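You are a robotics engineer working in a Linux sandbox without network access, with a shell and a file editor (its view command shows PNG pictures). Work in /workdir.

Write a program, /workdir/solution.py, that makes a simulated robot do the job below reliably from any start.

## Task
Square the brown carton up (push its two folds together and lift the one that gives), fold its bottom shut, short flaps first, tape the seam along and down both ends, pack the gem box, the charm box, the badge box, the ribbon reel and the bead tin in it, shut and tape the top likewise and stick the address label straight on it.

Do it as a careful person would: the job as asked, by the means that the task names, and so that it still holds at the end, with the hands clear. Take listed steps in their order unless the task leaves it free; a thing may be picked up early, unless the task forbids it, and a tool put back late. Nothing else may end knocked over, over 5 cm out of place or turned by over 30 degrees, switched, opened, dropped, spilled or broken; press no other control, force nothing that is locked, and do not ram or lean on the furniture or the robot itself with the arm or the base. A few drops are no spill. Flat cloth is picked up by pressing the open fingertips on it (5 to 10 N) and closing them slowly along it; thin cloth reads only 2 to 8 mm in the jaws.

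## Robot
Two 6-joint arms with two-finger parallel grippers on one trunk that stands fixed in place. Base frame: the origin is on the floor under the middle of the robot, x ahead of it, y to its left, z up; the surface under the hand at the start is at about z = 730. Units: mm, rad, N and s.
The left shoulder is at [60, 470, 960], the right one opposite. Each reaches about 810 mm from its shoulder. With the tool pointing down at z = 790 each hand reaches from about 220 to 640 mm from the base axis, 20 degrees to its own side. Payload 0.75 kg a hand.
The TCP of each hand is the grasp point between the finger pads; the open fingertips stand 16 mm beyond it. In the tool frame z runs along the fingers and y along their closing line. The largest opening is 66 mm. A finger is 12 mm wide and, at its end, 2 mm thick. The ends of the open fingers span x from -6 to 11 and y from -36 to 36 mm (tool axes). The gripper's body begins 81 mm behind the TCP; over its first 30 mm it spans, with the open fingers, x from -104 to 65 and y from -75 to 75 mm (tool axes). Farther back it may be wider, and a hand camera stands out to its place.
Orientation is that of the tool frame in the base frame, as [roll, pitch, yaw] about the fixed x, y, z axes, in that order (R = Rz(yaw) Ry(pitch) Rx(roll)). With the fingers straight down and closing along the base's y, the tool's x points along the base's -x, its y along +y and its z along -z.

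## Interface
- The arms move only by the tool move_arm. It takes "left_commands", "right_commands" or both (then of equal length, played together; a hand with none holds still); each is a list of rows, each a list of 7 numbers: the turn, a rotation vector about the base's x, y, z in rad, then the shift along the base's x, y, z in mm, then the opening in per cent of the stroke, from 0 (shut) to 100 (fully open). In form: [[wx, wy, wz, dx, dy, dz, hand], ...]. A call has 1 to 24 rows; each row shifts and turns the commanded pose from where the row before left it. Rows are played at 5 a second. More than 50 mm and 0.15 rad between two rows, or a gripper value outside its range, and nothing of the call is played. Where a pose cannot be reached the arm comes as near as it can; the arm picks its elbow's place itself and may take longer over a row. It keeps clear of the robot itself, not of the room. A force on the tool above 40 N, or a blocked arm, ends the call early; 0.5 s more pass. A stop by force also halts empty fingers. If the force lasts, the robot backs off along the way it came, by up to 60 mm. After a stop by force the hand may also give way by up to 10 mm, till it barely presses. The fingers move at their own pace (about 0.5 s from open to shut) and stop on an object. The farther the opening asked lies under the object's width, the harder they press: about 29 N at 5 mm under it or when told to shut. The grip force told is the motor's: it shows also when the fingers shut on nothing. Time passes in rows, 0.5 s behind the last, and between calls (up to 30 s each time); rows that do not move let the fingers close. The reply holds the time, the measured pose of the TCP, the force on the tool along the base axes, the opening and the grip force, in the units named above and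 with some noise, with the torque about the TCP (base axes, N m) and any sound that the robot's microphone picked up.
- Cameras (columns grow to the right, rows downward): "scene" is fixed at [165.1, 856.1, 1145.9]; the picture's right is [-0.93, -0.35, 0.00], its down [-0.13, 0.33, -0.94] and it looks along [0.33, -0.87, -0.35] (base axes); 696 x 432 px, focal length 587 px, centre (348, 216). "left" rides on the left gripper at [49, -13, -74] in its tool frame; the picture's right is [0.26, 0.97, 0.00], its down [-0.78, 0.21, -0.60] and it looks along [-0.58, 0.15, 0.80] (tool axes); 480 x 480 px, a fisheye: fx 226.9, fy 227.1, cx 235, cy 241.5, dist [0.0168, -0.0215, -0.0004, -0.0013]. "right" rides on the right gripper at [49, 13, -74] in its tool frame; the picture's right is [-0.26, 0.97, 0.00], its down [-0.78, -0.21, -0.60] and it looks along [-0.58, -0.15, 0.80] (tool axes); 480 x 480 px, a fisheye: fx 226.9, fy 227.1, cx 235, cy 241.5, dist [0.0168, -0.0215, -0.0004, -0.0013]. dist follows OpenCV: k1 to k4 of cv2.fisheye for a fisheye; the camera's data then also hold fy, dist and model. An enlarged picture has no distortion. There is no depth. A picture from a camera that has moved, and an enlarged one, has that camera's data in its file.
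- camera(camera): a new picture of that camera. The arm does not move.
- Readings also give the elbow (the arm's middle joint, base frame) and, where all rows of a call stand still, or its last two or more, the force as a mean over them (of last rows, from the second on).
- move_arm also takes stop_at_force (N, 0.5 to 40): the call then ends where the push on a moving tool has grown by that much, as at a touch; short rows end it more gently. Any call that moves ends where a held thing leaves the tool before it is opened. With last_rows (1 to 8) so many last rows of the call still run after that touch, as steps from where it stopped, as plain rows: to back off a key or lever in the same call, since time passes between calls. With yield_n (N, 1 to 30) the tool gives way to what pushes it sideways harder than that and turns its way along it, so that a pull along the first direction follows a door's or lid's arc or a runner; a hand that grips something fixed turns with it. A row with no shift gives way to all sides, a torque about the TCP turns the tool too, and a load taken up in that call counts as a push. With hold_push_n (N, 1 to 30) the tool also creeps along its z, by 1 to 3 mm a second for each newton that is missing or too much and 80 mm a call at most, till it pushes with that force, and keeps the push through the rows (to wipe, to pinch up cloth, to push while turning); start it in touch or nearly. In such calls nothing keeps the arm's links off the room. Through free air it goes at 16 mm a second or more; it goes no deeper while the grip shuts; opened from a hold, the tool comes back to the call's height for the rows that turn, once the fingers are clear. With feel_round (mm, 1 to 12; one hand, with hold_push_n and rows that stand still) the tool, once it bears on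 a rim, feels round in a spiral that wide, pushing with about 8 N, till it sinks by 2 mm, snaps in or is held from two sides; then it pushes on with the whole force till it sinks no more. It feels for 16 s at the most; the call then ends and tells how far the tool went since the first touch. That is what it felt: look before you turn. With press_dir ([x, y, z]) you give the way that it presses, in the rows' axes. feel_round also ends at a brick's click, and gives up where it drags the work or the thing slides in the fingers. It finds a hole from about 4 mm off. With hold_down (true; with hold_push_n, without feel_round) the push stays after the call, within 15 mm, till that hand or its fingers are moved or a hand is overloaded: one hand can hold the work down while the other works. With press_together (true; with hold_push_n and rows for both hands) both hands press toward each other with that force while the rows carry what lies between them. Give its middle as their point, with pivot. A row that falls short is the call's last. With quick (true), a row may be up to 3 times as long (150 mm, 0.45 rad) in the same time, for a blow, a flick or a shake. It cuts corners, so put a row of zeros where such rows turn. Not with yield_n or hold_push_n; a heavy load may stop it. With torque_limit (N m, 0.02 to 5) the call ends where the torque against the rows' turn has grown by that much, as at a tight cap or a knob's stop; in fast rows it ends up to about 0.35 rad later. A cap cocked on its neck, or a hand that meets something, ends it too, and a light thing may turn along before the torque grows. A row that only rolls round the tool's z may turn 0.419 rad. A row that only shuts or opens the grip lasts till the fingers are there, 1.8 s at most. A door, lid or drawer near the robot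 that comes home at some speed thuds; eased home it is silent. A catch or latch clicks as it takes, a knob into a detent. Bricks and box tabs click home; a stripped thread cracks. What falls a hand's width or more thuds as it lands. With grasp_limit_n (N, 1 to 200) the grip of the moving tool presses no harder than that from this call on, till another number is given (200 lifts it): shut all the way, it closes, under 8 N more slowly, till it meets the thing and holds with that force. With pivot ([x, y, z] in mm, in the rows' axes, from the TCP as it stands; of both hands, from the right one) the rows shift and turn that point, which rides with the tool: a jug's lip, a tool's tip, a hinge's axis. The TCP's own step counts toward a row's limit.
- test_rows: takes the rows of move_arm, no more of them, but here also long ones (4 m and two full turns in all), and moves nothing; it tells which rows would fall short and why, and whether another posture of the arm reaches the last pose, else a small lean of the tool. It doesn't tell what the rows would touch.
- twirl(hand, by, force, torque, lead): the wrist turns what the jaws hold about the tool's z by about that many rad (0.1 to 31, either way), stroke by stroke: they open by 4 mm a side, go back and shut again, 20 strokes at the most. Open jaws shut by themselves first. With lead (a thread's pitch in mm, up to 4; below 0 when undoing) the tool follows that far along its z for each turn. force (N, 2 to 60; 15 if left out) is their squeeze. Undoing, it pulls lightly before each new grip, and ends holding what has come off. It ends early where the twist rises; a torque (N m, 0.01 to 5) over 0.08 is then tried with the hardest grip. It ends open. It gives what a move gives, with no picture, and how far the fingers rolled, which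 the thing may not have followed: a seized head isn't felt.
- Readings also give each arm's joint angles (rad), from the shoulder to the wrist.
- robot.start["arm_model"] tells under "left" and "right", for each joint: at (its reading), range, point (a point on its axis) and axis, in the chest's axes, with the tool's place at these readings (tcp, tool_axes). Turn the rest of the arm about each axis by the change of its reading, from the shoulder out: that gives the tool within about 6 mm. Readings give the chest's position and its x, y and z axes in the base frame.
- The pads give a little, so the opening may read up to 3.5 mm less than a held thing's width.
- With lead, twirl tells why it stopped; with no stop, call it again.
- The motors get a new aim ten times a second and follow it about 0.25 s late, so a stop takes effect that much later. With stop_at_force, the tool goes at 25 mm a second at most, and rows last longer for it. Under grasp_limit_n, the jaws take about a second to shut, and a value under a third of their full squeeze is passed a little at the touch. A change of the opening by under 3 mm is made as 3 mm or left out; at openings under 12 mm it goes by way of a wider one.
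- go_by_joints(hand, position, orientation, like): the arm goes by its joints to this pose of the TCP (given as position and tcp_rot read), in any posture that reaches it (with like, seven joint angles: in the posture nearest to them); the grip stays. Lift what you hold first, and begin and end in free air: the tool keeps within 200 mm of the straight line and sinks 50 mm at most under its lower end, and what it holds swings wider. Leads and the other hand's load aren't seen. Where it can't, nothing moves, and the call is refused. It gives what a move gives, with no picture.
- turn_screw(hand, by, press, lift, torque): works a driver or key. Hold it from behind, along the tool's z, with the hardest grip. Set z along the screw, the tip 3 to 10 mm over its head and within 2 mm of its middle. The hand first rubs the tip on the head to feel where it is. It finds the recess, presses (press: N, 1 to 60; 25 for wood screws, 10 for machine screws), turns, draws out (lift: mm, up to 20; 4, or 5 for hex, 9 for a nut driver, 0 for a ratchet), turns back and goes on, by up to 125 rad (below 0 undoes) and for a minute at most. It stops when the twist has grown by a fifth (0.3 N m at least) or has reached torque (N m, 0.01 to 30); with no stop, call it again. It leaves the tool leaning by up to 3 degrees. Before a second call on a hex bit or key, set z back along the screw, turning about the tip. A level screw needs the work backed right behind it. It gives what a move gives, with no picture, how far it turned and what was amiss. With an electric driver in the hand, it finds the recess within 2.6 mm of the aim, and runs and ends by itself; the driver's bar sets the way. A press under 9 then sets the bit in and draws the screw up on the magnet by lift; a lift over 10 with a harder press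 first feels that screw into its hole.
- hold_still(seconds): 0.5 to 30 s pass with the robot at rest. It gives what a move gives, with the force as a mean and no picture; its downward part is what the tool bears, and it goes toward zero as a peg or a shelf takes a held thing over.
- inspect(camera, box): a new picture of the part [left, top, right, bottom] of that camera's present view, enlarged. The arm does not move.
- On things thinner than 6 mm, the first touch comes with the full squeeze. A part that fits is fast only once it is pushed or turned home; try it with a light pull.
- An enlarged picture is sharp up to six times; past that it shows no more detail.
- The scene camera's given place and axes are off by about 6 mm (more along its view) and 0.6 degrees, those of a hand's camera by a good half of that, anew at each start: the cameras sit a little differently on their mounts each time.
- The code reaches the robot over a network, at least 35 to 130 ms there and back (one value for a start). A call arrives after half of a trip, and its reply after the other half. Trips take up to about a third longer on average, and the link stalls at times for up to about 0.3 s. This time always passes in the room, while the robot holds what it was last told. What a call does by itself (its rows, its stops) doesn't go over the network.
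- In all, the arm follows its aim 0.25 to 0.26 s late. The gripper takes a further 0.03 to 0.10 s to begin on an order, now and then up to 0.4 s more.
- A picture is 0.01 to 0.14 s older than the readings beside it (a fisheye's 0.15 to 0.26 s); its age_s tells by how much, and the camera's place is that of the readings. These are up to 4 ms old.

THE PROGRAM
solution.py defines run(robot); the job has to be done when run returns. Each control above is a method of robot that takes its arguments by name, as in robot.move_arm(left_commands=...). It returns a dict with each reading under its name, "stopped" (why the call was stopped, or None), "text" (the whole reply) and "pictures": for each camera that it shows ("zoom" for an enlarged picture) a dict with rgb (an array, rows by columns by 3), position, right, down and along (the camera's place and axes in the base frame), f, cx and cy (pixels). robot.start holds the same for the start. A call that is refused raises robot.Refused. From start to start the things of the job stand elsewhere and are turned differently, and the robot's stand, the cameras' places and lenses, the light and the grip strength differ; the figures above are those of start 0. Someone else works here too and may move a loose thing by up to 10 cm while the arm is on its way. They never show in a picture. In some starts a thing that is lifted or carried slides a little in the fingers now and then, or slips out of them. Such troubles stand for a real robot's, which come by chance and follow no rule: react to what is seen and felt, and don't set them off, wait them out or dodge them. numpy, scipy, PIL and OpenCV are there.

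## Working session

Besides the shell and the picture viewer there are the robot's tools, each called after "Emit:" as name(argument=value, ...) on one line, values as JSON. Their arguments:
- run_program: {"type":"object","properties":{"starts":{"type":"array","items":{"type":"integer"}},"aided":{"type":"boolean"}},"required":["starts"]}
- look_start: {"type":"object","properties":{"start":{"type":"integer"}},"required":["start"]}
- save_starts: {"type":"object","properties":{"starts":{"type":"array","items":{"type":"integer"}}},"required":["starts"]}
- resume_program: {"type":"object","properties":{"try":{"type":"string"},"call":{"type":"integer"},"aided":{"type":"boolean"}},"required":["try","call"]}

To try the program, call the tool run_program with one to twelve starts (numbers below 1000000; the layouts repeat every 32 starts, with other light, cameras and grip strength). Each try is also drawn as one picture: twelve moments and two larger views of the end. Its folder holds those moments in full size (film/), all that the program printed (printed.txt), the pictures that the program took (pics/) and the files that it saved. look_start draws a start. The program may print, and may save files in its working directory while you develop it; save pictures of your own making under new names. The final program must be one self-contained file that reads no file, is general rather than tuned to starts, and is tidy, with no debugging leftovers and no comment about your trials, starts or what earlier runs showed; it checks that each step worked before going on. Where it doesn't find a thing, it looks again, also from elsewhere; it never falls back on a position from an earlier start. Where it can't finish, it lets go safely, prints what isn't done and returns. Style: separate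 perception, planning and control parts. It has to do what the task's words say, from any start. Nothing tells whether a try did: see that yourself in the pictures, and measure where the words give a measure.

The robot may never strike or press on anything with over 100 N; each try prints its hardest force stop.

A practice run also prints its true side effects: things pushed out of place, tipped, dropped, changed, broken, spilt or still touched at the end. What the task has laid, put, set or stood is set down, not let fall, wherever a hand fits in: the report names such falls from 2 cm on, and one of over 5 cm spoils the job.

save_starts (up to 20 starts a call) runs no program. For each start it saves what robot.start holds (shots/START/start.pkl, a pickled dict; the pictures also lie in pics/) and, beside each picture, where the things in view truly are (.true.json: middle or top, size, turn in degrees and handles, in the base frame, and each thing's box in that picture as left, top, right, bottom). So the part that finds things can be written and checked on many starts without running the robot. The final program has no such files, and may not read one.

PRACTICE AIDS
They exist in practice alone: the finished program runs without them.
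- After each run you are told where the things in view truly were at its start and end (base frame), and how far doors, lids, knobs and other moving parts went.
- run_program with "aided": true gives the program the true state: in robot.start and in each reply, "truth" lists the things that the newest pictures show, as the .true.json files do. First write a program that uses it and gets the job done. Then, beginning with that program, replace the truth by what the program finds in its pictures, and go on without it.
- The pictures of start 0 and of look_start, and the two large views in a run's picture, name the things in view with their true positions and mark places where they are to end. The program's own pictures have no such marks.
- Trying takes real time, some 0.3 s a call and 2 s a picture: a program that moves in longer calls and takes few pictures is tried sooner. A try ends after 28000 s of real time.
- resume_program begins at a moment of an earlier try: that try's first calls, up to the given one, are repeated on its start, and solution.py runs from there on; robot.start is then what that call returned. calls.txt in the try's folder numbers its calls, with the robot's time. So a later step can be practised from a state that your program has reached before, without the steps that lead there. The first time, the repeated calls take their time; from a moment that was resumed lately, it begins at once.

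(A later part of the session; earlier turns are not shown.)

```bash
cd /workdir; cat src/c_cam.py src/d_cal.py src/e_see.py
```

```text
# ---------------------------------------------------------------- perception: pictures
# hue and saturation beside the grey table, leeway of the hue, and the most saturation as a multiple
COLOURS = {'brown': (32, 0.28, 7, 1.8), 'orange': (30, 0.54, 8, 9), 'red': (3, 0.65, 6, 9), 'yellow': (55, 0.5, 6, 9),
           'purple': (-85, 0.3, 18, 9), 'pink': (-17, 0.15, 15, 3.8), 'teal': (176, 0.3, 18, 9)}


class View:
    """A picture with its camera: projects points and casts rays. Edges before or behind its `screens` are not to be seen."""
    screens = ()

    def __init__(self, pic, T=None):
        self.pic = pic
        self.rgb = np.ascontiguousarray(pic['rgb'])
        self.h, self.w = self.rgb.shape[:2]
        self.f = vec(pic['f'], pic.get('fy', pic['f']))
        self.c = vec(pic['cx'], pic['cy'])
        self.dist = np.asarray(pic['dist'], float) if pic.get('model') == 'fisheye' else None
        if T is None:
            u, _, vt = np.linalg.svd(np.column_stack([pic['right'], pic['down'], pic['along']]))
            T = pose(u @ vt, pic['position'])
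        self.T, self.tints = T, {}

    def moved(self, T):
        return View(self.pic, T)

    @property
    def eye(self):
        return self.T[:3, 3]

    def _bent(self, t):
        k, t2 = self.dist, t * t
        return t * (1 + t2 * (k[0] + t2 * (k[1] + t2 * (k[2] + t2 * k[3]))))

    def pixel_of(self, p):
        """Pixels of points given in the camera's own axes."""
        if self.dist is None:
            return p[..., :2] / np.maximum(p[..., 2:], 1e-3) * self.f + self.c - 0.5
        r = np.maximum(np.hypot(p[..., 0], p[..., 1]), 1e-9)
        t = np.minimum(np.arctan2(r, p[..., 2]), 1.45)
        return p[..., :2] * (self._bent(t) / r)[..., None] * self.f + self.c - 0.5

    def project(self, pts):
        return self.pixel_of((np.asarray(pts, float) - self.eye) @ self.T[:3, :3])

    def own_rays(self, px):
        m = (np.asarray(px, float) + 0.5 - self.c) / self.f
        if self.dist is None:
            d = np.concatenate([m, np.ones_like(m[..., :1])], -1)
            return d / np.linalg.norm(d, axis=-1, keepdims=True)
        r = np.maximum(np.linalg.norm(m, axis=-1), 1e-9)
        grid = np.linspace(0, 1.45, 300)
        t = np.interp(r, self._bent(grid), grid)
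        return np.concatenate([m * (np.sin(t) / r)[..., None], np.cos(t)[..., None]], -1)

    def rays(self, px):
        return self.own_rays(px) @ self.T[:3, :3].T

    def on_plane(self, px, point, normal=UP):
        d = self.rays(px)
        point = vec(0, 0, point) if np.isscalar(point) else point
        return self.eye + d * (((point - self.eye) @ normal) / (d @ normal))[..., None]

    def flattened(self, T, xs, ys):
        """The picture as it falls on the x-y plane of the pose T, and the pixel that each place comes from."""
        X, Y = np.meshgrid(xs, ys, indexing='ij')
        px = self.project(apply(T, np.dstack([X, Y, np.zeros_like(X)]))).astype(np.float32)
        return cv2.remap(self.rgb, px, None, cv2.INTER_CUBIC), px

    def free(self):
        """1 where the picture shows the room, 0 at its rim and on the camera's own hand."""
        mask = np.zeros((self.h, self.w), np.uint8)
        cv2.circle(mask, tuple(np.round(self.c).astype(int).tolist()), 226, 1, -1)
        mask[390:] = 0
        own = self.moved(self.on_tool)
        for finger in finger_points(self.opening):
            px = np.vstack([own.project(finger), own.project(finger[-4:]) + (0, 200)])
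            cv2.fillConvexPoly(mask, cv2.convexHull(px.astype(np.int32)), 0)
        return cv2.erode(mask, np.ones((13, 13))).astype(np.float32)

    def colours(self):
        """Brightness, and the colour as a complex number: its angle is the hue, its size the saturation."""
        r, g, b = cv2.split(cv2.GaussianBlur(self.rgb.astype(np.float32), (0, 0), 0.6) / self.white.astype(np.float32))
        total = r + g + b + 30
        return (r + g + b) / 3, (2 * r - g - b + 1.732j * (g - b)).astype(np.complex64) / total

    def tint(self, name):
        """How much each pixel has of a colour, from 0 to 1."""
        if name not in self.tints:
            bright, colour = self.colours
            if name == 'white':
                plain = cv2.morphologyEx(bright, cv2.MORPH_CLOSE, np.ones((5, 5)))
                tint = plain / np.percentile(plain[self.free > 0], 97) * np.clip(1.2 - 3 * np.abs(colour), 0, 1)
            else:
                hue, saturation, leeway, most = COLOURS[name]
                c = colour * np.exp(-1j * math.radians(hue)) / saturation
                astray = np.abs(c.imag) - 0.1 - sn(leeway) * c.real
                tint = np.clip(c.real, 0, 3) * np.clip(1 - 5 * astray, 0, 1) * np.clip(4 * (most - c.real), 0, 1)
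                if name == 'orange':
                    tint = np.clip(2.5 * tint - 1.5, 0, 1)
            self.tints[name] = tint.astype(np.float32)
        return self.tints[name]


def sample(image, px):
    px = np.asarray(px, np.float32)
    flat = px.reshape(-1, 2)
    padded = np.vstack([flat, np.zeros((-len(flat) % 1024 or 1024, 2), np.float32)]).reshape(-1, 1024, 2)
    values = cv2.remap(image, padded, None, cv2.INTER_LINEAR).reshape(padded.shape[0] * 1024, -1)[:len(flat)]
    return values.reshape(px.shape[:-1] + image.shape[2:])


def find_edges(image, px, normals, reach):
    """How far along its normal from each pixel the image falls most steeply, and by how much it falls."""
    t = np.arange(-math.ceil(reach) - 2, math.ceil(reach) + 2.1, 0.5)
    profile = sample(image, px[:, None] + t[:, None] * normals[:, None])
    fall = ndimage.convolve1d(profile, vec(-1, -2, -2, 0, 2, 2, 1) / 5, axis=1)[:, 3:-3]
    t = t[3:-3]
    k = np.clip((fall * (1 - 0.3 * (t / t[-1]) ** 2)).argmax(1), 1, len(t) - 2)
    a, b, c = (fall[np.arange(len(k)), k + d] for d in (-1, 0, 1))
    peak = (b >= a - 0.02 * np.abs(b)) & (b >= c - 0.02 * np.abs(b))
    return t[k] + 0.25 * np.clip((a - c) / np.minimum(a - 2 * b + c, -1e-9), -2, 2), b * peak


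# ---------------------------------------------------------------- perception: the arms' own errors
MATCH_PLANES = ((shift(0, 0, 755), np.arange(230, 760, 1.25), np.arange(-660, 660, 1.25)),
                (pose(ry(-60), (680, 0, TABLE)), np.arange(-80, 380, 1.25), np.arange(-420, 420, 1.25)))


def features(view, plane):
    """Places on the plane, pixels and descriptors of the marks in a picture."""
    flat, px = view.flattened(*plane)
    usable = cv2.remap(view.free, px, None, cv2.INTER_NEAREST)
    grey = cv2.cvtColor(flat, cv2.COLOR_RGB2GRAY)
    sift = cv2.SIFT_create(700, contrastThreshold=0.02, enable_precise_upscale=True)
    marks = {(round(k.pt[0]), round(k.pt[1])): k for k in sift.detect(grey, usable.astype(np.uint8)) if k.size < 20}
    for k in marks.values():
        k.angle = 0
    marks, descriptors = sift.compute(grey, list(marks.values()))
    if len(marks) < 3:
        return None
    at = np.array([k.pt for k in marks])
    return at * 1.25, sample(px, at), descriptors


def matches(a, b):
    square = lambda m: (m ** 2).sum(1)
    d = np.sqrt(np.maximum(square(a[2])[:, None] + square(b[2]) - 2 * a[2] @ b[2].T, 0))
    d[np.linalg.norm(a[0][:, None] - b[0], axis=2) > 150] = 1e3
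    i = np.arange(len(d))
    first, second = np.argsort(d, 1)[:, :2].T
    good = (d[i, first] < np.minimum(0.7 * d[i, second], 230)) & (d.argmin(0)[first] == i)
    return i[good], first[good]


def finger_edges(views):
    """Points on the outlines of the open fingertips, with the pixels and normals at which they are seen."""
    image = np.mean([cv2.cvtColor(v.rgb, cv2.COLOR_RGB2GRAY) for v in views], 0).astype(np.float32)
    view = views[0].moved(views[0].on_tool)
    half = np.mean([v.opening for v in views]) / 2
    lines = (((-4, 0, 16), (7, 0, 16)), ((7, 2, 16), (10.3, 9, 0)), ((-4, 0, 16), (-10, 1.4, 0)))
    points, seen, normals = [], [], []
    for sign in (1, -1):
        ends = (np.array(lines) + (0, half, 0)) * (1, sign, 1)
        pts = np.vstack([a + np.linspace(0.2, 0.8, 7)[:, None] * (b - a) for a, b in ends])
        px = view.project(pts)
        along = np.repeat([unit(b - a) for a, b in view.project(ends)], 7, 0)
        n = along[:, ::-1] * (1, -1)
        n *= np.sign(((px - px.mean(0)) * n).sum(1))[:, None]
        slide = np.zeros(2)
        for reach in (12, 5, 3):
            off = find_edges(-image, px + slide, n, reach)[0]
            found = px + slide + off[:, None] * n
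            slide = slide + least_squares(lambda s: n @ s - off, np.zeros(2), loss='cauchy').x
        points, seen, normals = points + [pts], seen + [found], normals + [n]
    return np.vstack(points), np.vstack(seen), np.vstack(normals)


def mount_pose(x):
    return pose(Rotation.from_rotvec(x[:3]).as_matrix(), x[3:])


def calibrate(views):
    """Each arm's joint offsets and its camera's pose on the tool, found so that the rays to the same marks meet; also those marks,
    and how many rays of the poorer camera do meet."""
    own = {s: [v for v in views if v.side == s] for s in SIDE}
    for mine in own.values():
        told = np.array([v.on_tool for v in mine])
        for v in mine:
            v.on_tool = pose(Rotation.from_matrix(told[:, :3, :3]).mean().as_matrix(), told[:, :3, 3].mean(0))
    tips = {s: finger_edges(own[s]) for s in SIDE}
    pairs, rays = [], []
    for plane in MATCH_PLANES:
        found = [features(v, plane) for v in views]
        for j, i in zip(*np.tril_indices(len(views), -1)):
            if found[i] and found[j] and np.linalg.norm(views[i].eye - views[j].eye) > 40:
                a, b = matches(found[i], found[j])
                pairs += [(i, j)] * len(a)
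                rays.append(np.stack([views[i].own_rays(found[i][1][a]), views[j].own_rays(found[j][1][b])], 1))
    pairs, rays = np.array(pairs), np.vstack(rays)
    spread = np.tile([0.05] * 6 + [0.006] * 3 + [3.0] * 3, 2)
    parts = lambda x: dict(zip(SIDE, (x * spread).reshape(2, 12)))

    def cameras(x):
        p = parts(x)
        return np.array([chain(v.side, v.q + p[v.side][:6])[0] @ v.on_tool @ mount_pose(p[v.side][6:]) for v in views])

    def misses(x):
        C = cameras(x)[pairs]
        d = np.einsum('nkij,nkj->nki', C[..., :3, :3], rays)
        across = np.cross((C[:, 1, :3, 3] - C[:, 0, :3, 3])[:, None], d)
        return views[0].f[0] * (across[:, 0] * d[:, 1]).sum(1) / np.sqrt((across ** 2).sum((1, 2)))

    def tip_misses(x):
        return np.concatenate([
            ((own[s][0].moved(own[s][0].on_tool @ mount_pose(p[6:])).project(tips[s][0]) - tips[s][1]) * tips[s][2]).sum(1)
            for s, p in parts(x).items()])

    crowd = np.unique(pairs, axis=0, return_inverse=True, return_counts=True)
    share = 1 / np.sqrt(1 + crowd[2][crowd[1].ravel()] / 6)
    x = np.zeros(24)
    for scale in np.r_[np.geomspace(15, 0.6, 12), 0.6, 0.6]:
        w = share / np.hypot(scale, misses(x))
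        w_tip = 1 / np.hypot(max(scale, 0.7), tip_misses(x))
        x = gauss_newton(lambda x: np.r_[w * misses(x), w_tip * tip_misses(x), x], x, 1e-3)
    meets = np.abs(misses(x)) < 1
    sides = np.array([v.side for v in views])[pairs[meets]]
    found = {s: (p[:6], own[s][0].on_tool @ mount_pose(p[6:])) for s, p in parts(x).items()}
    C = cameras(x)[pairs[meets]]
    d = np.einsum('nkij,nkj->nki', C[..., :3, :3], rays[meets])
    normal = np.cross(d[:, 0], d[:, 1])
    depth = (np.cross(C[:, 1, :3, 3] - C[:, 0, :3, 3], d[:, 1]) * normal).sum(1) / (normal ** 2).sum(1)
    return found, C[:, 0, :3, 3] + depth[:, None] * d[:, 0], min(np.sum(sides == s) for s in SIDE)


# ---------------------------------------------------------------- perception: finding things by their outlines
def table_white(views):
    """The colour of the grey table in one camera, as a gain for each channel."""
    seen = []
    for v in views:
        flat, px = v.flattened(shift(0, 0, TABLE), np.arange(360, 620, 8.0), np.arange(-400, 420, 8.0))
        seen.append(flat[sample(v.free, px) > 0.5].astype(float))
    rgb = np.vstack(seen)
    rgb = rgb[(rgb.min(1) > 60) & (rgb.max(1) < 240)]
    rgb /= rgb.mean(1, keepdims=True)
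    white = np.ones(3)
    for leeway in (0.2, 0.12, 0.07, 0.04):
        white = np.median(rgb[np.abs(rgb - white).max(1) < leeway], 0)
    return white


def mosaic(views, image, z, xs, ys):
    """What the views show of a level plane, each place mostly from the cameras right above it."""
    X, Y = np.meshgrid(xs, ys, indexing='ij')
    pts = np.dstack([X, Y, np.full_like(X, z)])
    total, weight = np.zeros(X.shape), np.full(X.shape, 1e-9)
    for v in views:
        px = v.project(pts)
        w = sample(v.free, px) * ((v.eye[2] - z) / np.linalg.norm(pts - v.eye, axis=2)) ** 8
        total += w * sample(image(v), px)
        weight += w
    return total / weight


def table_edge(views):
    """The x at which the grey top begins."""
    xs = np.arange(205, 460, 2.0)
    grey = lambda v: ((np.abs(v.colours[1]) < 0.1) & (v.colours[0] > 60)).astype(np.float32)
    share = mosaic(views, grey, TABLE, xs, np.arange(-400, 420, 6.0)).mean(1)
    return xs[ndimage.gaussian_filter1d(share, 2, order=1).argmax()]


def board_solid(marks):
    """The leaning instruction board, from the marks that were seen on it."""
    marks = marks[(marks[:, 0] > 560) & (marks[:, 0] < 950) & (np.abs(marks[:, 2] - TABLE - 160) < 75)]
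    if len(marks) < 30:
        return block((0, 300), (-500, 500), (-50, 400), pose(ry(30), (600, 0, TABLE)))
    foot = np.median(marks[:, 0] - math.tan(math.radians(30)) * (marks[:, 2] - TABLE))
    y0, y1 = np.percentile(marks[:, 1], (3, 97))
    return block((-3, 300), (y0 - 60, y1 + 60), (-50, 400), pose(ry(30), (foot, 0, TABLE)))


def outline(view, solids, step):
    """Where a body stands out from what is behind it: for each such point of an edge its solid's number,
    its place in that solid's axes, and the outward normal in the picture."""
    edges = [s.edges(step) for s in solids]
    k = np.repeat(np.arange(len(solids)), [len(p) for p, _ in edges])
    own = np.vstack([p for p, _ in edges])
    pts = np.vstack([apply(s.T, p) for s, (p, _) in zip(solids, edges)])
    rays = pts - view.eye
    aside = np.cross(rays, np.vstack([d @ s.T[:3, :3].T for s, (_, d) in zip(solids, edges)]))
    aside *= (np.linalg.norm(rays, axis=1) / view.f[0] / (np.linalg.norm(aside, axis=1) + 1e-9))[:, None]
    tests = rays + vec(-0.3, 0.3, -3, 3)[:, None, None] * aside
    hit = np.isfinite(np.min([s.entry(view.eye, tests) for s in solids], 0))
    out = np.where(hit[0], 1, -1)
    px = view.project(pts)
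    keep = (hit[0] != hit[1]) & ~np.where(hit[0], hit[3], hit[2]) & (sample(view.free, px) > 0.5)
    for screen in view.screens:
        keep &= np.isinf(screen.entry(view.eye, rays))
    normals = view.project(pts + out[:, None] * aside) - px
    return k[keep], own[keep], (normals / (np.linalg.norm(normals, axis=1, keepdims=True) + 1e-9))[keep]


def placed(solids, k, own):
    T = np.array([s.T for s in solids])[k]
    return np.einsum('nij,nj->ni', T[:, :3, :3], own) + T[:, :3, 3]


class Match:
    """A model laid on pictures: its figures, and the number and share of its outline points that lie on edges."""

    def __init__(self, x, hits, share):
        self.x, self.hits, self.share = x, hits, share


def fit(views, model, x, spread, step=8.0, reaches=(9, 5, 3, 2)):
    """Draw a model onto the edges in some views. model(x) gives solids for each colour; `spread` tells how far
    each figure may be off."""
    x0, spread = np.r_[x, 0.0], np.r_[spread, 0.7]
    x, hits, points = x0, 0, 0
    for reach in reaches:
        found, parts = [], model(x[:-1])
        for v in views:
            for colour, solids in parts.items():
                k, own, n = outline(v, solids, step)
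                if len(k):
                    px = v.project(placed(solids, k, own))
                    off, fall = find_edges(v.tint(colour), px, n, reach)
                    found.append((v, colour, k, own, n, px + off[:, None] * n, fall))
        if not found:
            return Match(x[:-1], 0, 0.0)
        sure = np.clip((np.concatenate([f[-1] for f in found]) - 0.12) / 0.2, 0, 1)

        def misses(x):
            parts = model(x[:-1])
            return x[-1] + np.concatenate([((v.project(placed(parts[colour], k, own)) - seen) * n).sum(1)
                                           for v, colour, k, own, n, seen, _ in found])

        for scale in (reach / 2, reach / 3):
            w = 0.5 * sure / np.hypot(scale, misses(x))
            x = gauss_newton(lambda x: np.r_[w * misses(x), (x - x0) / spread], x, 0.02)
        hits, points = np.sum((np.abs(misses(x)) < 1.5) & (sure > 0.4)), len(sure)
    return Match(x[:-1], hits, hits / points)


def search(views, model, x, span, turns, pitch=7.0):
    """The likeliest few starts for a fit, with a model's first figures (x, y, yaw) varied."""
    moves = np.arange(-(span // pitch), span // pitch + 1) * pitch
    moves = np.stack(np.meshgrid(moves, moves, [0.0], indexing='ij'), -1)[:, :, 0]
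    scores = np.zeros((len(turns), *moves.shape[:2]))
    for v in views:
        blur = max(1.0, 0.6 * pitch * v.f[0] / np.linalg.norm(v.eye - (x[0], x[1], TABLE + 50)))
        soft = {colour: cv2.GaussianBlur(v.tint(colour), (0, 0), blur) for colour in model(x)}
        for i, turn in enumerate(turns):
            for colour, solids in model(np.r_[x[:2], x[2] + turn, x[3:]]).items():
                k, own, n = outline(v, solids, 2.5 * pitch)
                if len(k):
                    px = v.project(placed(solids, k, own) + moves[:, :, None])
                    fall = sample(soft[colour], px - blur * n) - sample(soft[colour], px + blur * n)
                    scores[i] += (fall * sample(v.free, px)).sum(-1)
    peaks = np.argwhere(scores == ndimage.maximum_filter(scores, (3, 5, 5), mode='nearest'))
    peaks = sorted(peaks, key=lambda p: -scores[tuple(p)])[:3]
    return [np.r_[x[:2] + moves[a, b, :2], x[2] + turns[i], x[3:]] for i, a, b in peaks]


def locate(views, model, x, spread, span, turns, step=8.0, pitch=7.0):
    """Search for a model round a guess, and fit it."""
    starts = search(views, model, np.asarray(x, float), span, turns, pitch)
    return max((fit(views, model, s, spread, step) for s in starts), key=lambda m: m.hits * m.share)


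def best_views(views, point, count):
    """Those views that have a point well in sight, near and from above."""
    def merit(v):
        ring = v.project(np.asarray(point) + [(40 * cs(a), 40 * sn(a), 0) for a in range(0, 360, 45)])
        way = v.eye - point
        return sample(v.free, ring).mean() * way[2] / (way @ way)
    ranked = sorted(views, key=merit, reverse=True)[:count]
    return [v for v in ranked if merit(v) >= 0.35 * merit(ranked[0])]


def blobs(views, colour, z, size, xs, ys, board):
    """The places off the board with the most of a colour within a size, the best first."""
    amount = mosaic(views, lambda v: v.tint(colour) ** (4 if colour == 'white' else 1), z, xs, ys)
    amount = ndimage.white_tophat(amount, round(1.3 * size / (xs[1] - xs[0])), mode='nearest')
    amount *= board.distance(np.stack(np.meshgrid(xs, ys, [TABLE], indexing='ij'), -1)[:, :, 0]) > 0
    amount = ndimage.gaussian_filter(amount, 0.55 * size / (xs[1] - xs[0]), mode='constant')
    peaks = np.argwhere((amount == ndimage.maximum_filter(amount, 9)) & (amount > max(0.01, 0.3 * amount.max())))
    return [vec(xs[i], ys[j], z) for i, j in sorted(peaks, key=lambda p: -amount[tuple(p)])[:4]]


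def sighted(thing, views, world, anywhere=True):
    """Find a thing in some views, first where it was last seen; tells whether it is there."""
    step = 2 + thing.size / 25
    good = lambda m: m.share >= thing.share and m.hits >= 20
    found, variants = [], thing.variants()
    if thing.x is not None:
        near = best_views(views, thing.centre, 4)
        found = [fit(near, thing.parts, x, thing.spread(x), step) for x in variants]
    if anywhere and not any(m.share > thing.share + 0.15 for m in found):
        xs, ys = np.arange(world.edge - 20, world.edge + 520, 5), np.arange(-700, 700, 5.0)
        height = world.table + thing.centre_at(variants[0])[2] - variants[0][3]
        for point in blobs(views, thing.colour, height, thing.size, xs, ys, world.board):
            for x in variants:
                x = np.r_[x[:2] + (point - thing.centre_at(x))[:2], x[2], world.table, x[4:]]
                found.append(locate(best_views(views, point, 4), thing.parts, x, thing.spread(x),
                                    20 + thing.size / 5, thing.turns, step, 4 + thing.size / 40))
    best = max(filter(good, found), key=lambda m: m.hits * m.share, default=None)
    if best:
        thing.x, thing.match = best.x, best
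    return best is not None


def seen_in_hand(thing, view, held):
    """A held thing's pose in the tool's axes, from the pose that it should have."""
    slid = lambda x: pose(ry(x[3]) @ rx(x[4]) @ rz(x[5]), x[:3]) @ held
    model = lambda x: thing.parts_at(view.tool @ slid(x))
    found = [fit([view], model, vec(0, 0, z, turn, 0, 0), (8, 1.5, 8, 10, 2, 2), 3, (16, 10, 5, 3))
             for z, turn in ((0, 0), (0, 12), (0, -12), (10, 0))]
    best = max(found, key=lambda m: m.hits * m.share)
    thing.match = best
    return slid(best.x) if best.share >= 0.5 and best.hits >= 20 else held


def label_in_hand(label, views, tool, held):
    """The held label's pose in the tool's axes, from the pose that it should have; None if it is not there."""
    grip = shift(label.HELD, 0, 0)
    slid = lambda x: held @ grip @ pose(rz(x[2]), (x[0], x[1], 0)) @ inv(grip)
    model = lambda x: {'white': label.drooping(tool @ slid(x), x[3])}
    found = [fit(views, model, vec(0, 0, turn, droop), (3, 6, 10, 15), 4, (16, 10, 5, 3))
             for turn in (0, -10, 10) for droop in (5, 25)]
    label.match = max(found, key=lambda m: m.hits * m.share)
    return slid(label.match.x) if label.match.share >= 0.4 and label.match.hits >= 15 else None


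def label_on_top(label, views, K):
    """The label's place and turn on the top of a carton; None if it is not there."""
    model = lambda x: label.parts_at(on_table(*x))
    match = locate(views, model, vec(*K[:2, 3], yaw_of(K), K[2, 3] + TOP), (10, 10, 10, 2), 70, np.arange(-20, 21, 10), 5)
    L = inv(K) @ on_table(*match.x)
    return (*L[:2, 3], yaw_of(L)) if match.share >= 0.4 and match.hits >= 20 else None


def tape_shown(views, K, depth):
    """For each stretch of the seam and of both ends, down to a depth, how much richer its colour is than that of the
    card beside it; infinite for one that no view shows."""
    stretches = [((s, 0, TOP), UP) for s in np.linspace(-102, 102, 13)]
    stretches += [((end * (LONG + BOARD), 0, TOP - z), vec(end, 0, 0)) for end in (1, -1) for z in np.arange(16, depth, 10)]
    across = np.outer([(10, 13, 16), (-10, -13, -16), (42, 48, 54), (-42, -48, -54)], (0, 1, 0))
    found = []
    for point, normal in stretches:
        pts, ratios = apply(K, point + across), []
        for v in views:
            px, rays = v.project(pts), pts - v.eye
            hidden = any((s.entry(v.eye, rays) < 1).any() for s in v.screens)
            if not hidden and sample(v.free, px).min() > 0.5 and unit(rays[0]) @ K[:3, :3] @ normal < -0.12:
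                rich = np.median(sample(np.abs(v.colours[1]), px).reshape(4, 3), 1)
                ratios.append(rich[:2].min() / max(rich[2:].mean(), 0.05))
        found.append(max(ratios, default=np.inf))
    return np.array(found)
```

```bash
cd /workdir; cat dev/harness.py dev/u2.py dev/vs.py dev/ed.py
```

```text
# ================================================================ DEVELOPMENT ONLY
import pickle as _pk, sys as _sys, glob as _glob, traceback as _tb, os as _os, time as _time
np.set_printoptions(precision=1, suppress=True, linewidth=200, legacy='1.25')
_NAMES = {'carton': 'brown carton', 'tape gun': 'red tape gun'}
_print = print
_lf = open('log.txt', 'w')
def _fmt(a): return [round(float(x), 2) if isinstance(x, float) else x for x in a]
def log(*a): _print('[%d]' % _G['log'].n, *_fmt(a), file=_lf, flush=True)
def print(*a, **k): _print(*_fmt(a), **k); log(*a)
note = print
def _trace(e): return '[%d] ' % _G['log'].n + ' '.join('%s:%d' % (f.name, f.lineno) for f in _tb.extract_tb(e.__traceback__)[1:] if f.name not in ('_play', 'g'))
_STEPNAMES = 'survey square stand tape turn pack tape2 label'.split()
class _Log:
    def __init__(self, robot):
        self._r = robot; self.Refused = robot.Refused; self.start = robot.start; self.n = 0; self.truth = {}; self.fresh = {}; self.last = robot.start
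        self._f = open('log.pkl', 'wb'); self._put('start', {}, robot.start)
    def _put(self, name, kw, r):
        d = {k: v for k, v in r.items() if k != 'pictures'}
        d['pictures'] = {c: {k: v for k, v in p.items() if k != 'rgb'} for c, p in r.get('pictures', {}).items()}
        _pk.dump((self.n, name, kw, d), self._f); self._f.flush()
        if r.get('pictures'):
            self.fresh = {t['name']: t for t in r.get('truth', [])}; self.truth.update(self.fresh)
    def __getattr__(self, name):
        f = getattr(self._r, name)
        def g(**kw):
            r = f(**kw); self.n += 1; self._put(name, kw, r)
            if r['stopped'] or 'out of reach' in r['text']: print('   [%d] STOP' % self.n, (r['stopped'] or [l for l in r['text'].split('\n') if 'reach' in l][0]).split('; the commanded')[0][:130], _where())
            for l in r['text'].split('\n'):
                if l.startswith('heard'): (log if set(l[7:].replace(',', ' ').split()) <= {'rip', 'snap'} else print)('   [%d]' % self.n, l, _where()[-30:])
            return r
        return g
def _where(): return '<' + ' '.join('%s:%d' % (f.name, f.lineno) for f in _tb.extract_stack() if f.name in _JOBFUNS and f.name != 'persist')[-70:] + '>'
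_JOBFUNS = {n for n, f in list(globals().items()) if callable(f) and hasattr(f, '__code__') and f.__code__.co_varnames[:1] == ('crew',)} | {'go', 'touch', 'settle'}
_G = {}
def _flaps(T): return ' '.join('%s=%.0f' % (''.join(w[0] for w in n.split()[2:]).upper(), t['now']) for n, t in sorted(T.items()) if 'now' in t and n.startswith('brown'))
_sighted = sighted
def sighted(thing, views, world, anywhere=True):
    ok = _sighted(thing, views, world, anywhere); log = _G['log']; T = log.truth
    if len(views) > 20 and ok: return ok
    if not ok: globals()['log']('NOT SEEN', thing.name); return ok
    t = T.get(_NAMES.get(thing.name, thing.name)); m = thing.match; extra = ''
    if t and thing.name == 'carton':
        c = thing.parts(thing.x)['brown']; extra = 'err %s %.1f | %s' % (min((s.T[:3, 3] - t['centre'] for s in c[::3]), key=np.linalg.norm), wrap(thing.x[2] - t['yaw'], 90), _flaps(T))
    elif t: extra = 'err %s %.1f' % (thing.x[:2] - t['centre'][:2], wrap(thing.x[2] - t['yaw'], 90))
    globals()['log'](thing.name, np.round(thing.x).astype(int), '%.2f' % m.share, extra)
    return ok
_look = Rig.look
def _lookkeep(self, side):
    v = _look(self, side); _G.setdefault('views', []).append((_G['log'].n, v)); return v
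Rig.look = _lookkeep
def _zoom(p, half=150):
    v = View(_G['log'].start['pictures']['scene'] if 'scene' in _G['log'].start.get('pictures', {}) else _G['log'].camera(camera='scene')['pictures']['scene']); c = v.project(p); r = half * v.f[0] / np.linalg.norm(v.eye - p)
    return _G['log'].inspect(camera='scene', box=[int(max(0, c[0] - r)), int(max(0, c[1] - r)), int(min(696, c[0] + r)), int(min(432, c[1] + r))])
def _tr(tag=''):
    log = _G['log']; log.camera(camera='scene'); c = log.fresh.get('brown carton', {}); globals()['log'](tag, c.get('centre'), c.get('yaw'), c.get('tilt'), _flaps(log.fresh))
class _Pick(_pk.Pickler):
    def persistent_id(self, o):
        if isinstance(o, _Log): return 'log'
        if isinstance(o, type) and o.__name__ in globals() and globals()[o.__name__] is o and o.__module__ == Crew.__module__: return o.__name__
class _Unpick(_pk.Unpickler):
    def persistent_load(self, n): return _G['log'] if n == 'log' else globals()[n]
def _key(r): return '%.0f_%.0f_%.0f' % (r['left_position'][0] // 1, r['right_position'][1] // 1, r['t'] // 1)
def run(robot):
    log = _G['log'] = _Log(robot); first = 0
    if robot.start['t'] > 5:
        best = None
        for f in _glob.glob('/workdir/runs/*/state_*.key'):
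            t, *p = map(float, open(f).read().split()); d = abs(t - robot.start['t']) / 20 + np.abs(np.r_[robot.start['left_position'], robot.start['right_position']] - p).max()
            if best is None or (round(d, 1), -_os.path.getmtime(f)) < best[0]: best = ((round(d, 1), -_os.path.getmtime(f)), f)
        first, log.n, crew = _Unpick(open(best[1][:-4] + '.pkl', 'rb')).load(); crew.reply = robot.start; name = best[1].split('state_')[1][:-4]; first = _STEPNAMES.index({'packspot': 'turn', 'topspot': 'pack'}.get(name, name)) + 1
        c = crew.world.carton
        if len(c.x) == 9: c.x = np.r_[c.x, c.__dict__.pop('rise', 0) or 0]; crew.world.gun.home = None
        print('resumed', best[1][14:], best[0][0])
    else: crew = Crew(log)
    _G['crew'] = crew; open('src.py', 'w').write(open('solution.py').read()) if _os.path.exists('solution.py') else None
    try:
        for k, (_, *step) in list(enumerate(STEPS))[first:]:
            name = _STEPNAMES[k]; t0 = _time.process_time(); persist(crew, *step); crew.wait(0.5); r = crew.reply; crew.reply = {a: b for a, b in r.items() if a != 'pictures'}
            _Pick(open('state_%s.pkl' % name, 'wb')).dump((k + 1, log.n, crew)); open('state_%s.key' % name, 'w').write(' '.join(map(str, [r['t'], *r['left_position'], *r['right_position']])))
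            print('== %s %d (cpu %.0f)' % (name, log.n, _time.process_time() - t0), np.round(crew.world.carton.x[[0, 1, 2, 4]]).astype(int))
            if name == 'survey':
                w = crew.world; print('   table %.1f E %.0f' % (w.table, w.edge), 'gun', w.gun.x[:2], 'label', w.label.x[:3], 'shares', vec(*[t.match.share for t in w.loose]) * 10)
            if name == _STOP: break
    except (Stuck, robot.Refused) as e:
        print('FAILED', repr(e))
    finally:
        _Pick(open('views.pkl', 'wb')).dump([(n, {k: x for k, x in v.__dict__.items() if k not in ('tints', 'free', 'colours')}) for n, v in _G.get('views', [])])
import time,json,glob,pickle,os,sys
for _f in sorted(glob.glob('/workdir/src/[a-y]_*.py')): exec(compile(open(_f).read(),_f,'exec'))
exec('\n'.join(open('/workdir/dev/util.py').read().split('\n')[2:]).replace('def ortho','def ortho0').replace('def grid','def tile'))
np.set_printoptions(precision=2,suppress=True,linewidth=200)
def loadviews(run,name='survey'):
    ds,extra=pickle.load(open(f'/workdir/runs/{run}/{name}.pkl','rb')); out=[]
    for d in ds:
        v=View.__new__(View); v.__dict__.update(d); v.tints={}; out.append(v)
    return out,extra
def calibrated(run):
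    f=f'/tmp/cal2_{run}.pkl'; V,T=loadviews(run)
    if not os.path.exists(f): pickle.dump(calibrate(V),open(f,'wb'))
    c,marks,n=pickle.load(open(f,'rb')); T['marks']=marks
    for v in V: v.on_tool=c[v.side][1]; v.tool=chain(v.side,v.q+c[v.side][0])[0]; v.T=v.tool@v.on_tool
    for s in SIDE:
        W=[v for v in V if v.side==s]; w=table_white(W)
        for v in W: v.white=w
    return V,T,c
def overlay(v,parts,crop=None,s=3,step=4,base=None):
    im=cv2.resize(v.rgb if base is None else np.dstack([(np.clip(v.tint(base),0,1)*255).astype(np.uint8)]*3),None,fx=s,fy=s,interpolation=cv2.INTER_CUBIC); A=[]
    for col,so in parts.items():
        k,own,n=outline(v,so,step)
        if not len(k): continue
        px=(v.project(placed(so,k,own))+0.5)*s-0.5; A.append(px)
        for p in px: cv2.circle(im,tuple(np.round(p).astype(int).tolist()),1,(0,255,0),-1)
    if crop and A:
        A=np.vstack(A); c=((A.min(0)+A.max(0))/2).astype(int); c=np.clip(c,crop//2,480*s-crop//2); im=im[c[1]-crop//2:c[1]+crop//2,c[0]-crop//2:c[0]+crop//2]
    return im
class _Unp(pickle.Unpickler):
    def persistent_load(self,n): return None if n=='log' else globals()[n]
    def find_class(self,m,n): return globals()[n] if n in globals() and not m.startswith(('numpy','scipy','builtins')) else super().find_class(m,n)
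def state(run,step): return _Unp(open(f'/workdir/runs/{run}/state_{step}.pkl','rb')).load()[2]
def views(run):
    out={}
    for n,d in _Unp(open(f'/workdir/runs/{run}/views.pkl','rb')).load():
        v=View.__new__(View); v.__dict__.update(d); v.tints={}; out[n]=v
    return out
from u2 import *
V=views(sys.argv[1]); ns=[int(a) for a in sys.argv[3:]] or list(V)
print(list(V))
ims=[]
for n in ns:
    k=min(V,key=lambda m:abs(m-n)); im=V[k].rgb.copy(); cv2.putText(im,str(k),(5,20),0,0.7,(255,255,0),2); ims.append(im)
save(tile(ims,int(sys.argv[2])))
def sub(p,a,b,n=1):
    p='/workdir/src/'+p; s=open(p).read(); assert s.count(a)>=1,('missing',a); assert n==0 or s.count(a)==n,('count',s.count(a),a); open(p,'w').write(s.replace(a,b))
def between(p,a,b,new):
    p='/workdir/src/'+p; s=open(p).read(); i=s.index(a); j=s.index(b,i+1) if b else len(s); open(p,'w').write(s[:i]+new+s[j:])
```

```bash
cd /workdir; cat runs/088_start2/log.txt | cut -c1-220 | head -120; ls runs/088_start2 runs/088_start2/film
```

```text
[79] == survey 79 (cpu 13) [440  45   4   2]
[79]    table 731.1 E 293 gun [ 502.8 -280.7] label [ 607.8 -438.2    8.3] shares [9.8 9.5 9.8 8.5 8.5 8.9 9.2 9.9]
[85] carton [440  44   4 731   2   0   0   0   0   0] 0.96 err [ 3.5 -0.8  1. ] -0.1 | BBF=0 BTF=0 BW=178 FBF=0 FTF=0 LBF=0 LTF=0 LW=2 RBF=-0 RW=2
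[97] carton [482  56   1 732   2   0   0   0   0   0] 0.97 err [45.  10.5  1.3] -3.4 | BBF=0 BTF=0 BW=178 FBF=0 FTF=0 LBF=0 LTF=0 LW=2 RBF=-0 RW=2
[109] carton [487  56   0 732   2   0   0   0   0   0] 0.98 err [50.1 10.7  1.4] -3.9 | BBF=0 BTF=0 BW=178 FBF=0 FTF=0 LBF=0 LTF=0 LW=2 RBF=-0 RW=2
[125]    ledge -0.31 -2.0 6.79 [-112.3  -14.4   10. ]
[131]    ledge -0.31 0.0 3.92 [-113.3  -12.6    7.2]
[138]    ledge -0.31 2.0 -3.57 [-119.   -12.3   -0.3]
[143]    ledge -0.31 0.7 -3.56 [-116.2  -10.2   -0.4]
[150]    ledge -0.31 -0.6 -3.49 [-118.3  -11.1   -0.3]
[155]    ledge -0.31 -1.9 -0.71 [-113.6  -11.9    2.5]
[170] carton [492  53   3 731   2   0   0   0   0   0] 0.98 err [55.4  7.7  1.2] -1.5 | BBF=0 BTF=0 BW=178 FBF=-0 FTF=0 LBF=0 LTF=0 LW=2 RBF=-0 RW=2
[176] carton [492  53   3 731   2   0   0   0   0   0] 0.97 err [ 2.5 -0.3  0.9] -0.5 | BBF=0 BTF=0 BW=178 FBF=-0 FTF=0 LBF=0 LTF=0 LW=2 RBF=-0 RW=2
[196]    ledge 0.15 -2.0 6.64 [-112.7  -13.6   10.4]
[203]    ledge 0.15 0.0 -0.62 [-116.8  -11.3    3.1]
[204]    [204] STOP stopped in row 6 (right hand): the force on the tool passed its limit at 40 N (the readings are from after the stop) <square_carton:1929 open_folds:1913>
[204] a move ended early; backing off
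[204]      at [204] square_carton:1929 open_folds:1913 move:1587
[218] carton [505  47   2 731   2   0   0   0   0   0] 0.99 err [14.7 -6.2  0.7] -1.3 | BBF=0 BTF=0 BW=178 FBF=-0 FTF=0 LBF=-1 LTF=0 LW=2 RBF=-0 RW=2
[224] carton [504  47   2 731   2   0   0   0   0   0] 0.97 err [2.2 0.1 0.7] -0.3 | BBF=0 BTF=0 BW=178 FBF=-0 FTF=0 LBF=-1 LTF=0 LW=2 RBF=-0 RW=2
[237] carton [492  58   1 731   2   0   0   0   0   0] 0.94 err [-9.8 11.2  0.7] -0.5 | BBF=0 BTF=0 BW=178 FBF=0 FTF=0 LBF=-1 LTF=0 LW=2 RBF=-0 RW=2
[249] carton [491  58   1 732   2   0   0   0   0   0] 0.97 err [-10.9  11.4   1.4] -0.6 | BBF=0 BTF=0 BW=178 FBF=0 FTF=0 LBF=-1 LTF=0 LW=2 RBF=-0 RW=2
[261] carton [490  59   1 732   2   0   0   0   0   0] 0.97 err [ 2.4 -0.5  1.4] 0.4 | BBF=0 BTF=0 BW=178 FBF=0 FTF=0 LBF=-1 LTF=0 LW=2 RBF=-0 RW=2
[280]    ledge -0.22 -2.0 6.87 [-112.6  -11.9   10.2]
[286]    ledge -0.22 0.0 -0.79 [-117.3  -10.9    2.5]
[301] carton [489  60   3 731  88   1   2  -2   4   0] 0.91 err [0.5 0.7 0.9] -0.1 | BBF=0 BTF=0 BW=92 FBF=0 FTF=0 LBF=1 LTF=0 LW=88 RBF=2 RTF=0 RW=88
[302] == square 302 (cpu 11) [489  60   3  88]
[302] spot [413 -60 144  50  56  24  46  23  33  40  51  67]
[302] carry right 9.98
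[321] carton [415 -60 143 731  89   2  -3   0   0 121] 0.86 err [2.1 1.  1.3] -0.0 | BBF=-1 BTF=0 BW=92 FBF=-0 FTF=0 LBF=1 LTF=0 LW=88 RBF=1 RTF=0 RW=88
[322] == stand 322 (cpu 3) [415 -60 143  89]
[332]    pinch [18.4, 18.4]
[333]  [462.0, -3.0, 851.0] 148.0 90 BW=95 FBF=1 LBF=155 LTF=0 LW=85 RBF=154 RTF=0 RW=85
[342] carton [413 -61 146 732  87  85  85  -1   2 121] 0.74 err [ 2.9 -0.1  1.7] 0.3 | BBF=-1 BTF=1 BW=93 FBF=1 FTF=0 LBF=95 LTF=0 LW=87 RBF=96 RTF=0 RW=87
[351]    near [ 2 -3] [ 2 -4] [ 2 -1] [0 2] [1.1 0.3 3. ]
[364] hold [3.5 4.4 2.7]
[372] carton [422 -66 146 731  93  90  90  88  90 121] 0.73 err [4.8 2.2 1.4] -0.6 | BBF=90 BTF=1 BW=88 FBF=90 FTF=-1 LBF=90 LTF=0 LW=87 RBF=92 RTF=0 RW=92
[375] tape gun [ 517 -280    2  730] 0.93 err [ 5.7 -0.5] 0.8
[379] tape gun [ 512 -281    1  732] 0.75 err [ 1.3 -1.1] 0.3
[384] gun width 21.6
[385]    [385] STOP stopped in row 6 (right hand): the held thing left the tool <shut_carton:2130 tape_seam:2069 take_gun:2060>
[385] the grip was lost; backing off
[385]      at [385] take_gun:2060 move:1587
[392] tape gun [ 517 -288    1  730] 0.91 err [ 5.8 -7.6] -0.0
[396] tape gun [ 514 -288    0  731] 0.86 err [ 2.7 -0.8] 0.3
[401] gun width 22.0
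[405]    gun 0.92 [-1.  -0.6  8.1]
[411] far [-111.4   -2.8   -1.1]
[412]    [412] heard: rip, rip ut_carton:2130 tape_seam:2083>
[417]    [417] heard: snap ut_carton:2130 tape_seam:2088>
[418] top [47.6  2.7 62.9]
[428] near [ 68.  -11.3  41.8]
[446] carton [309  37 160 732  93  90  90  84  90 121] 0.74 err [ 2.  -0.2  1.6] -0.4 | BBF=90 BTF=0 BW=88 FBF=87 FTF=-1 LBF=90 LTF=0 LW=92 RBF=90 RTF=0 RW=92
[452] carton [308  37 159 732  92  90  90  84  89 121] 0.83 err [ 2.3 -0.3  1.7] -0.7 | BBF=90 BTF=0 BW=88 FBF=87 FTF=-1 LBF=90 LTF=0 LW=92 RBF=90 RTF=0 RW=92
[458]    tape 22 12 10 10 10 10 10 9 10 10 10 10 10 10 10 10 10 14 14 14 14
[464]    tape 22 12 10 10 10 10 10 10 10 10 10 10 10 10 10 10 10 15 15 15 14
[473]    near [-3 -1] [ 0 -4] [ 3 -8] [0 2] [1.2 0.  2.7]
[486] hold [-2.1  1.1  2.7]
[494] carton [315  39 163 732  92  90  90  84  87 121] 0.79 err [5.4 1.8 0.6] -0.4 | BBF=90 BTF=0 BW=88 FBF=90 FTF=-0 LBF=90 LTF=0 LW=92 RBF=90 RTF=0 RW=92
[497] tape gun [ 534 -281    2  728] 0.76 err [ 5.5 -0.3] 0.5
[501] tape gun [ 530 -282    1  732] 0.73 err [ 1.5 -1.3] 0.5
[505] gun width 21.6
[509]    gun 0.91 [ 5.4 -0.9 -4.6]
[515] far [-108.5   -4.5    3.1]
[516]    [516] heard: rip, rip ut_carton:2130 tape_seam:2083>
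[522] top [ 7.1 -2.9 96.1]
[525]    [525] STOP stopped in row 6 (right hand): the arm was blocked (hand on the other arm) <shut_carton:2130 tape_seam:2090 go:1685>
[525] a move ended early; backing off
[525]      at [525] shut_carton:2130 tape_seam:2090 fly:1696 go:1685 swing:1647
[528]    [528] heard: snap <>
[544] carton [311  50 179 732  92  90  90  83  84 121] 0.88 err [1.8 0.4 1.7] 0.2 | BBF=90 BTF=0 BW=88 FBF=90 FTF=-0 LBF=90 LTF=0 LW=92 RBF=90 RTF=0 RW=92
[553]    near [-4 -2] [-1 -5] [ 3 -9] [-1  2] [ 4.2 -1.2  3. ]
[566] hold [-5.3  2.  -7.3]
[574] NOT SEEN carton
[574] the carton is not where it was; backing off
[574]      at [574] shut_carton:2130 tape_seam:2066 update:1782
[585] carton [338  53 180 732  85  90  90  83  84 121] 0.64 err [-20.4   0.8   1.6] -0.1 | BBF=90 BTF=2 BW=88 FBF=90 FTF=-1 LBF=90 LTF=0 LW=92 RBF=90 RTF=0 RW=92
[594]    near [-6 -2] [-1 -6] [ 1 -8] [-2  2] [ 6.3 -1.4  2.5]
[607] hold [ -4.    4.7 -15. ]
[615] NOT SEEN carton
[615] the carton is not where it was; backing off
[615]      at [615] shut_carton:2130 tape_seam:2066 update:1782
[626] carton [435  58 185 732  92  90  90  91  91 121] 0.83 err [2.3 0.8 1.7] -0.2 | BBF=90 BTF=2 BW=88 FBF=90 FTF=-0 LBF=90 LTF=0 LW=92 RBF=90 RTF=0 RW=92
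[632] carton [436  58 185 732  92  90  90  92  91 121] 0.78 err [2.7 1.1 2.1] -0.2 | BBF=90 BTF=2 BW=88 FBF=90 FTF=-0 LBF=90 LTF=0 LW=92 RBF=90 RTF=0 RW=92
[641]    near [-15  -1] [-9 -5] [-2 -9] [-3  2] [ 7.4 -3.6  2.6]
[654] hold [ -5.8   5.3 -17.4]
[662] NOT SEEN carton
[662] the carton is not where it was; backing off
[662]      at [662] shut_carton:2130 tape_seam:2066 update:1782
[667] FAILED Stuck('the carton is not where it was')
runs/088_start2:
calls.txt
film
film.png
log.pkl
log.txt
pics
printed.txt
solution.py
src.py
state_square.key
state_square.pkl
state_stand.key
state_stand.pkl
state_survey.key
state_survey.pkl
views.pkl

runs/088_start2/film:
00_0s.png
01_39s.png
02_77s.png
03_124s.png
04_182s.png
05_257s.png
06_404s.png
07_555s.png
08_719s.png
09_843s.png
10_990s.png
11_1137s.png
```

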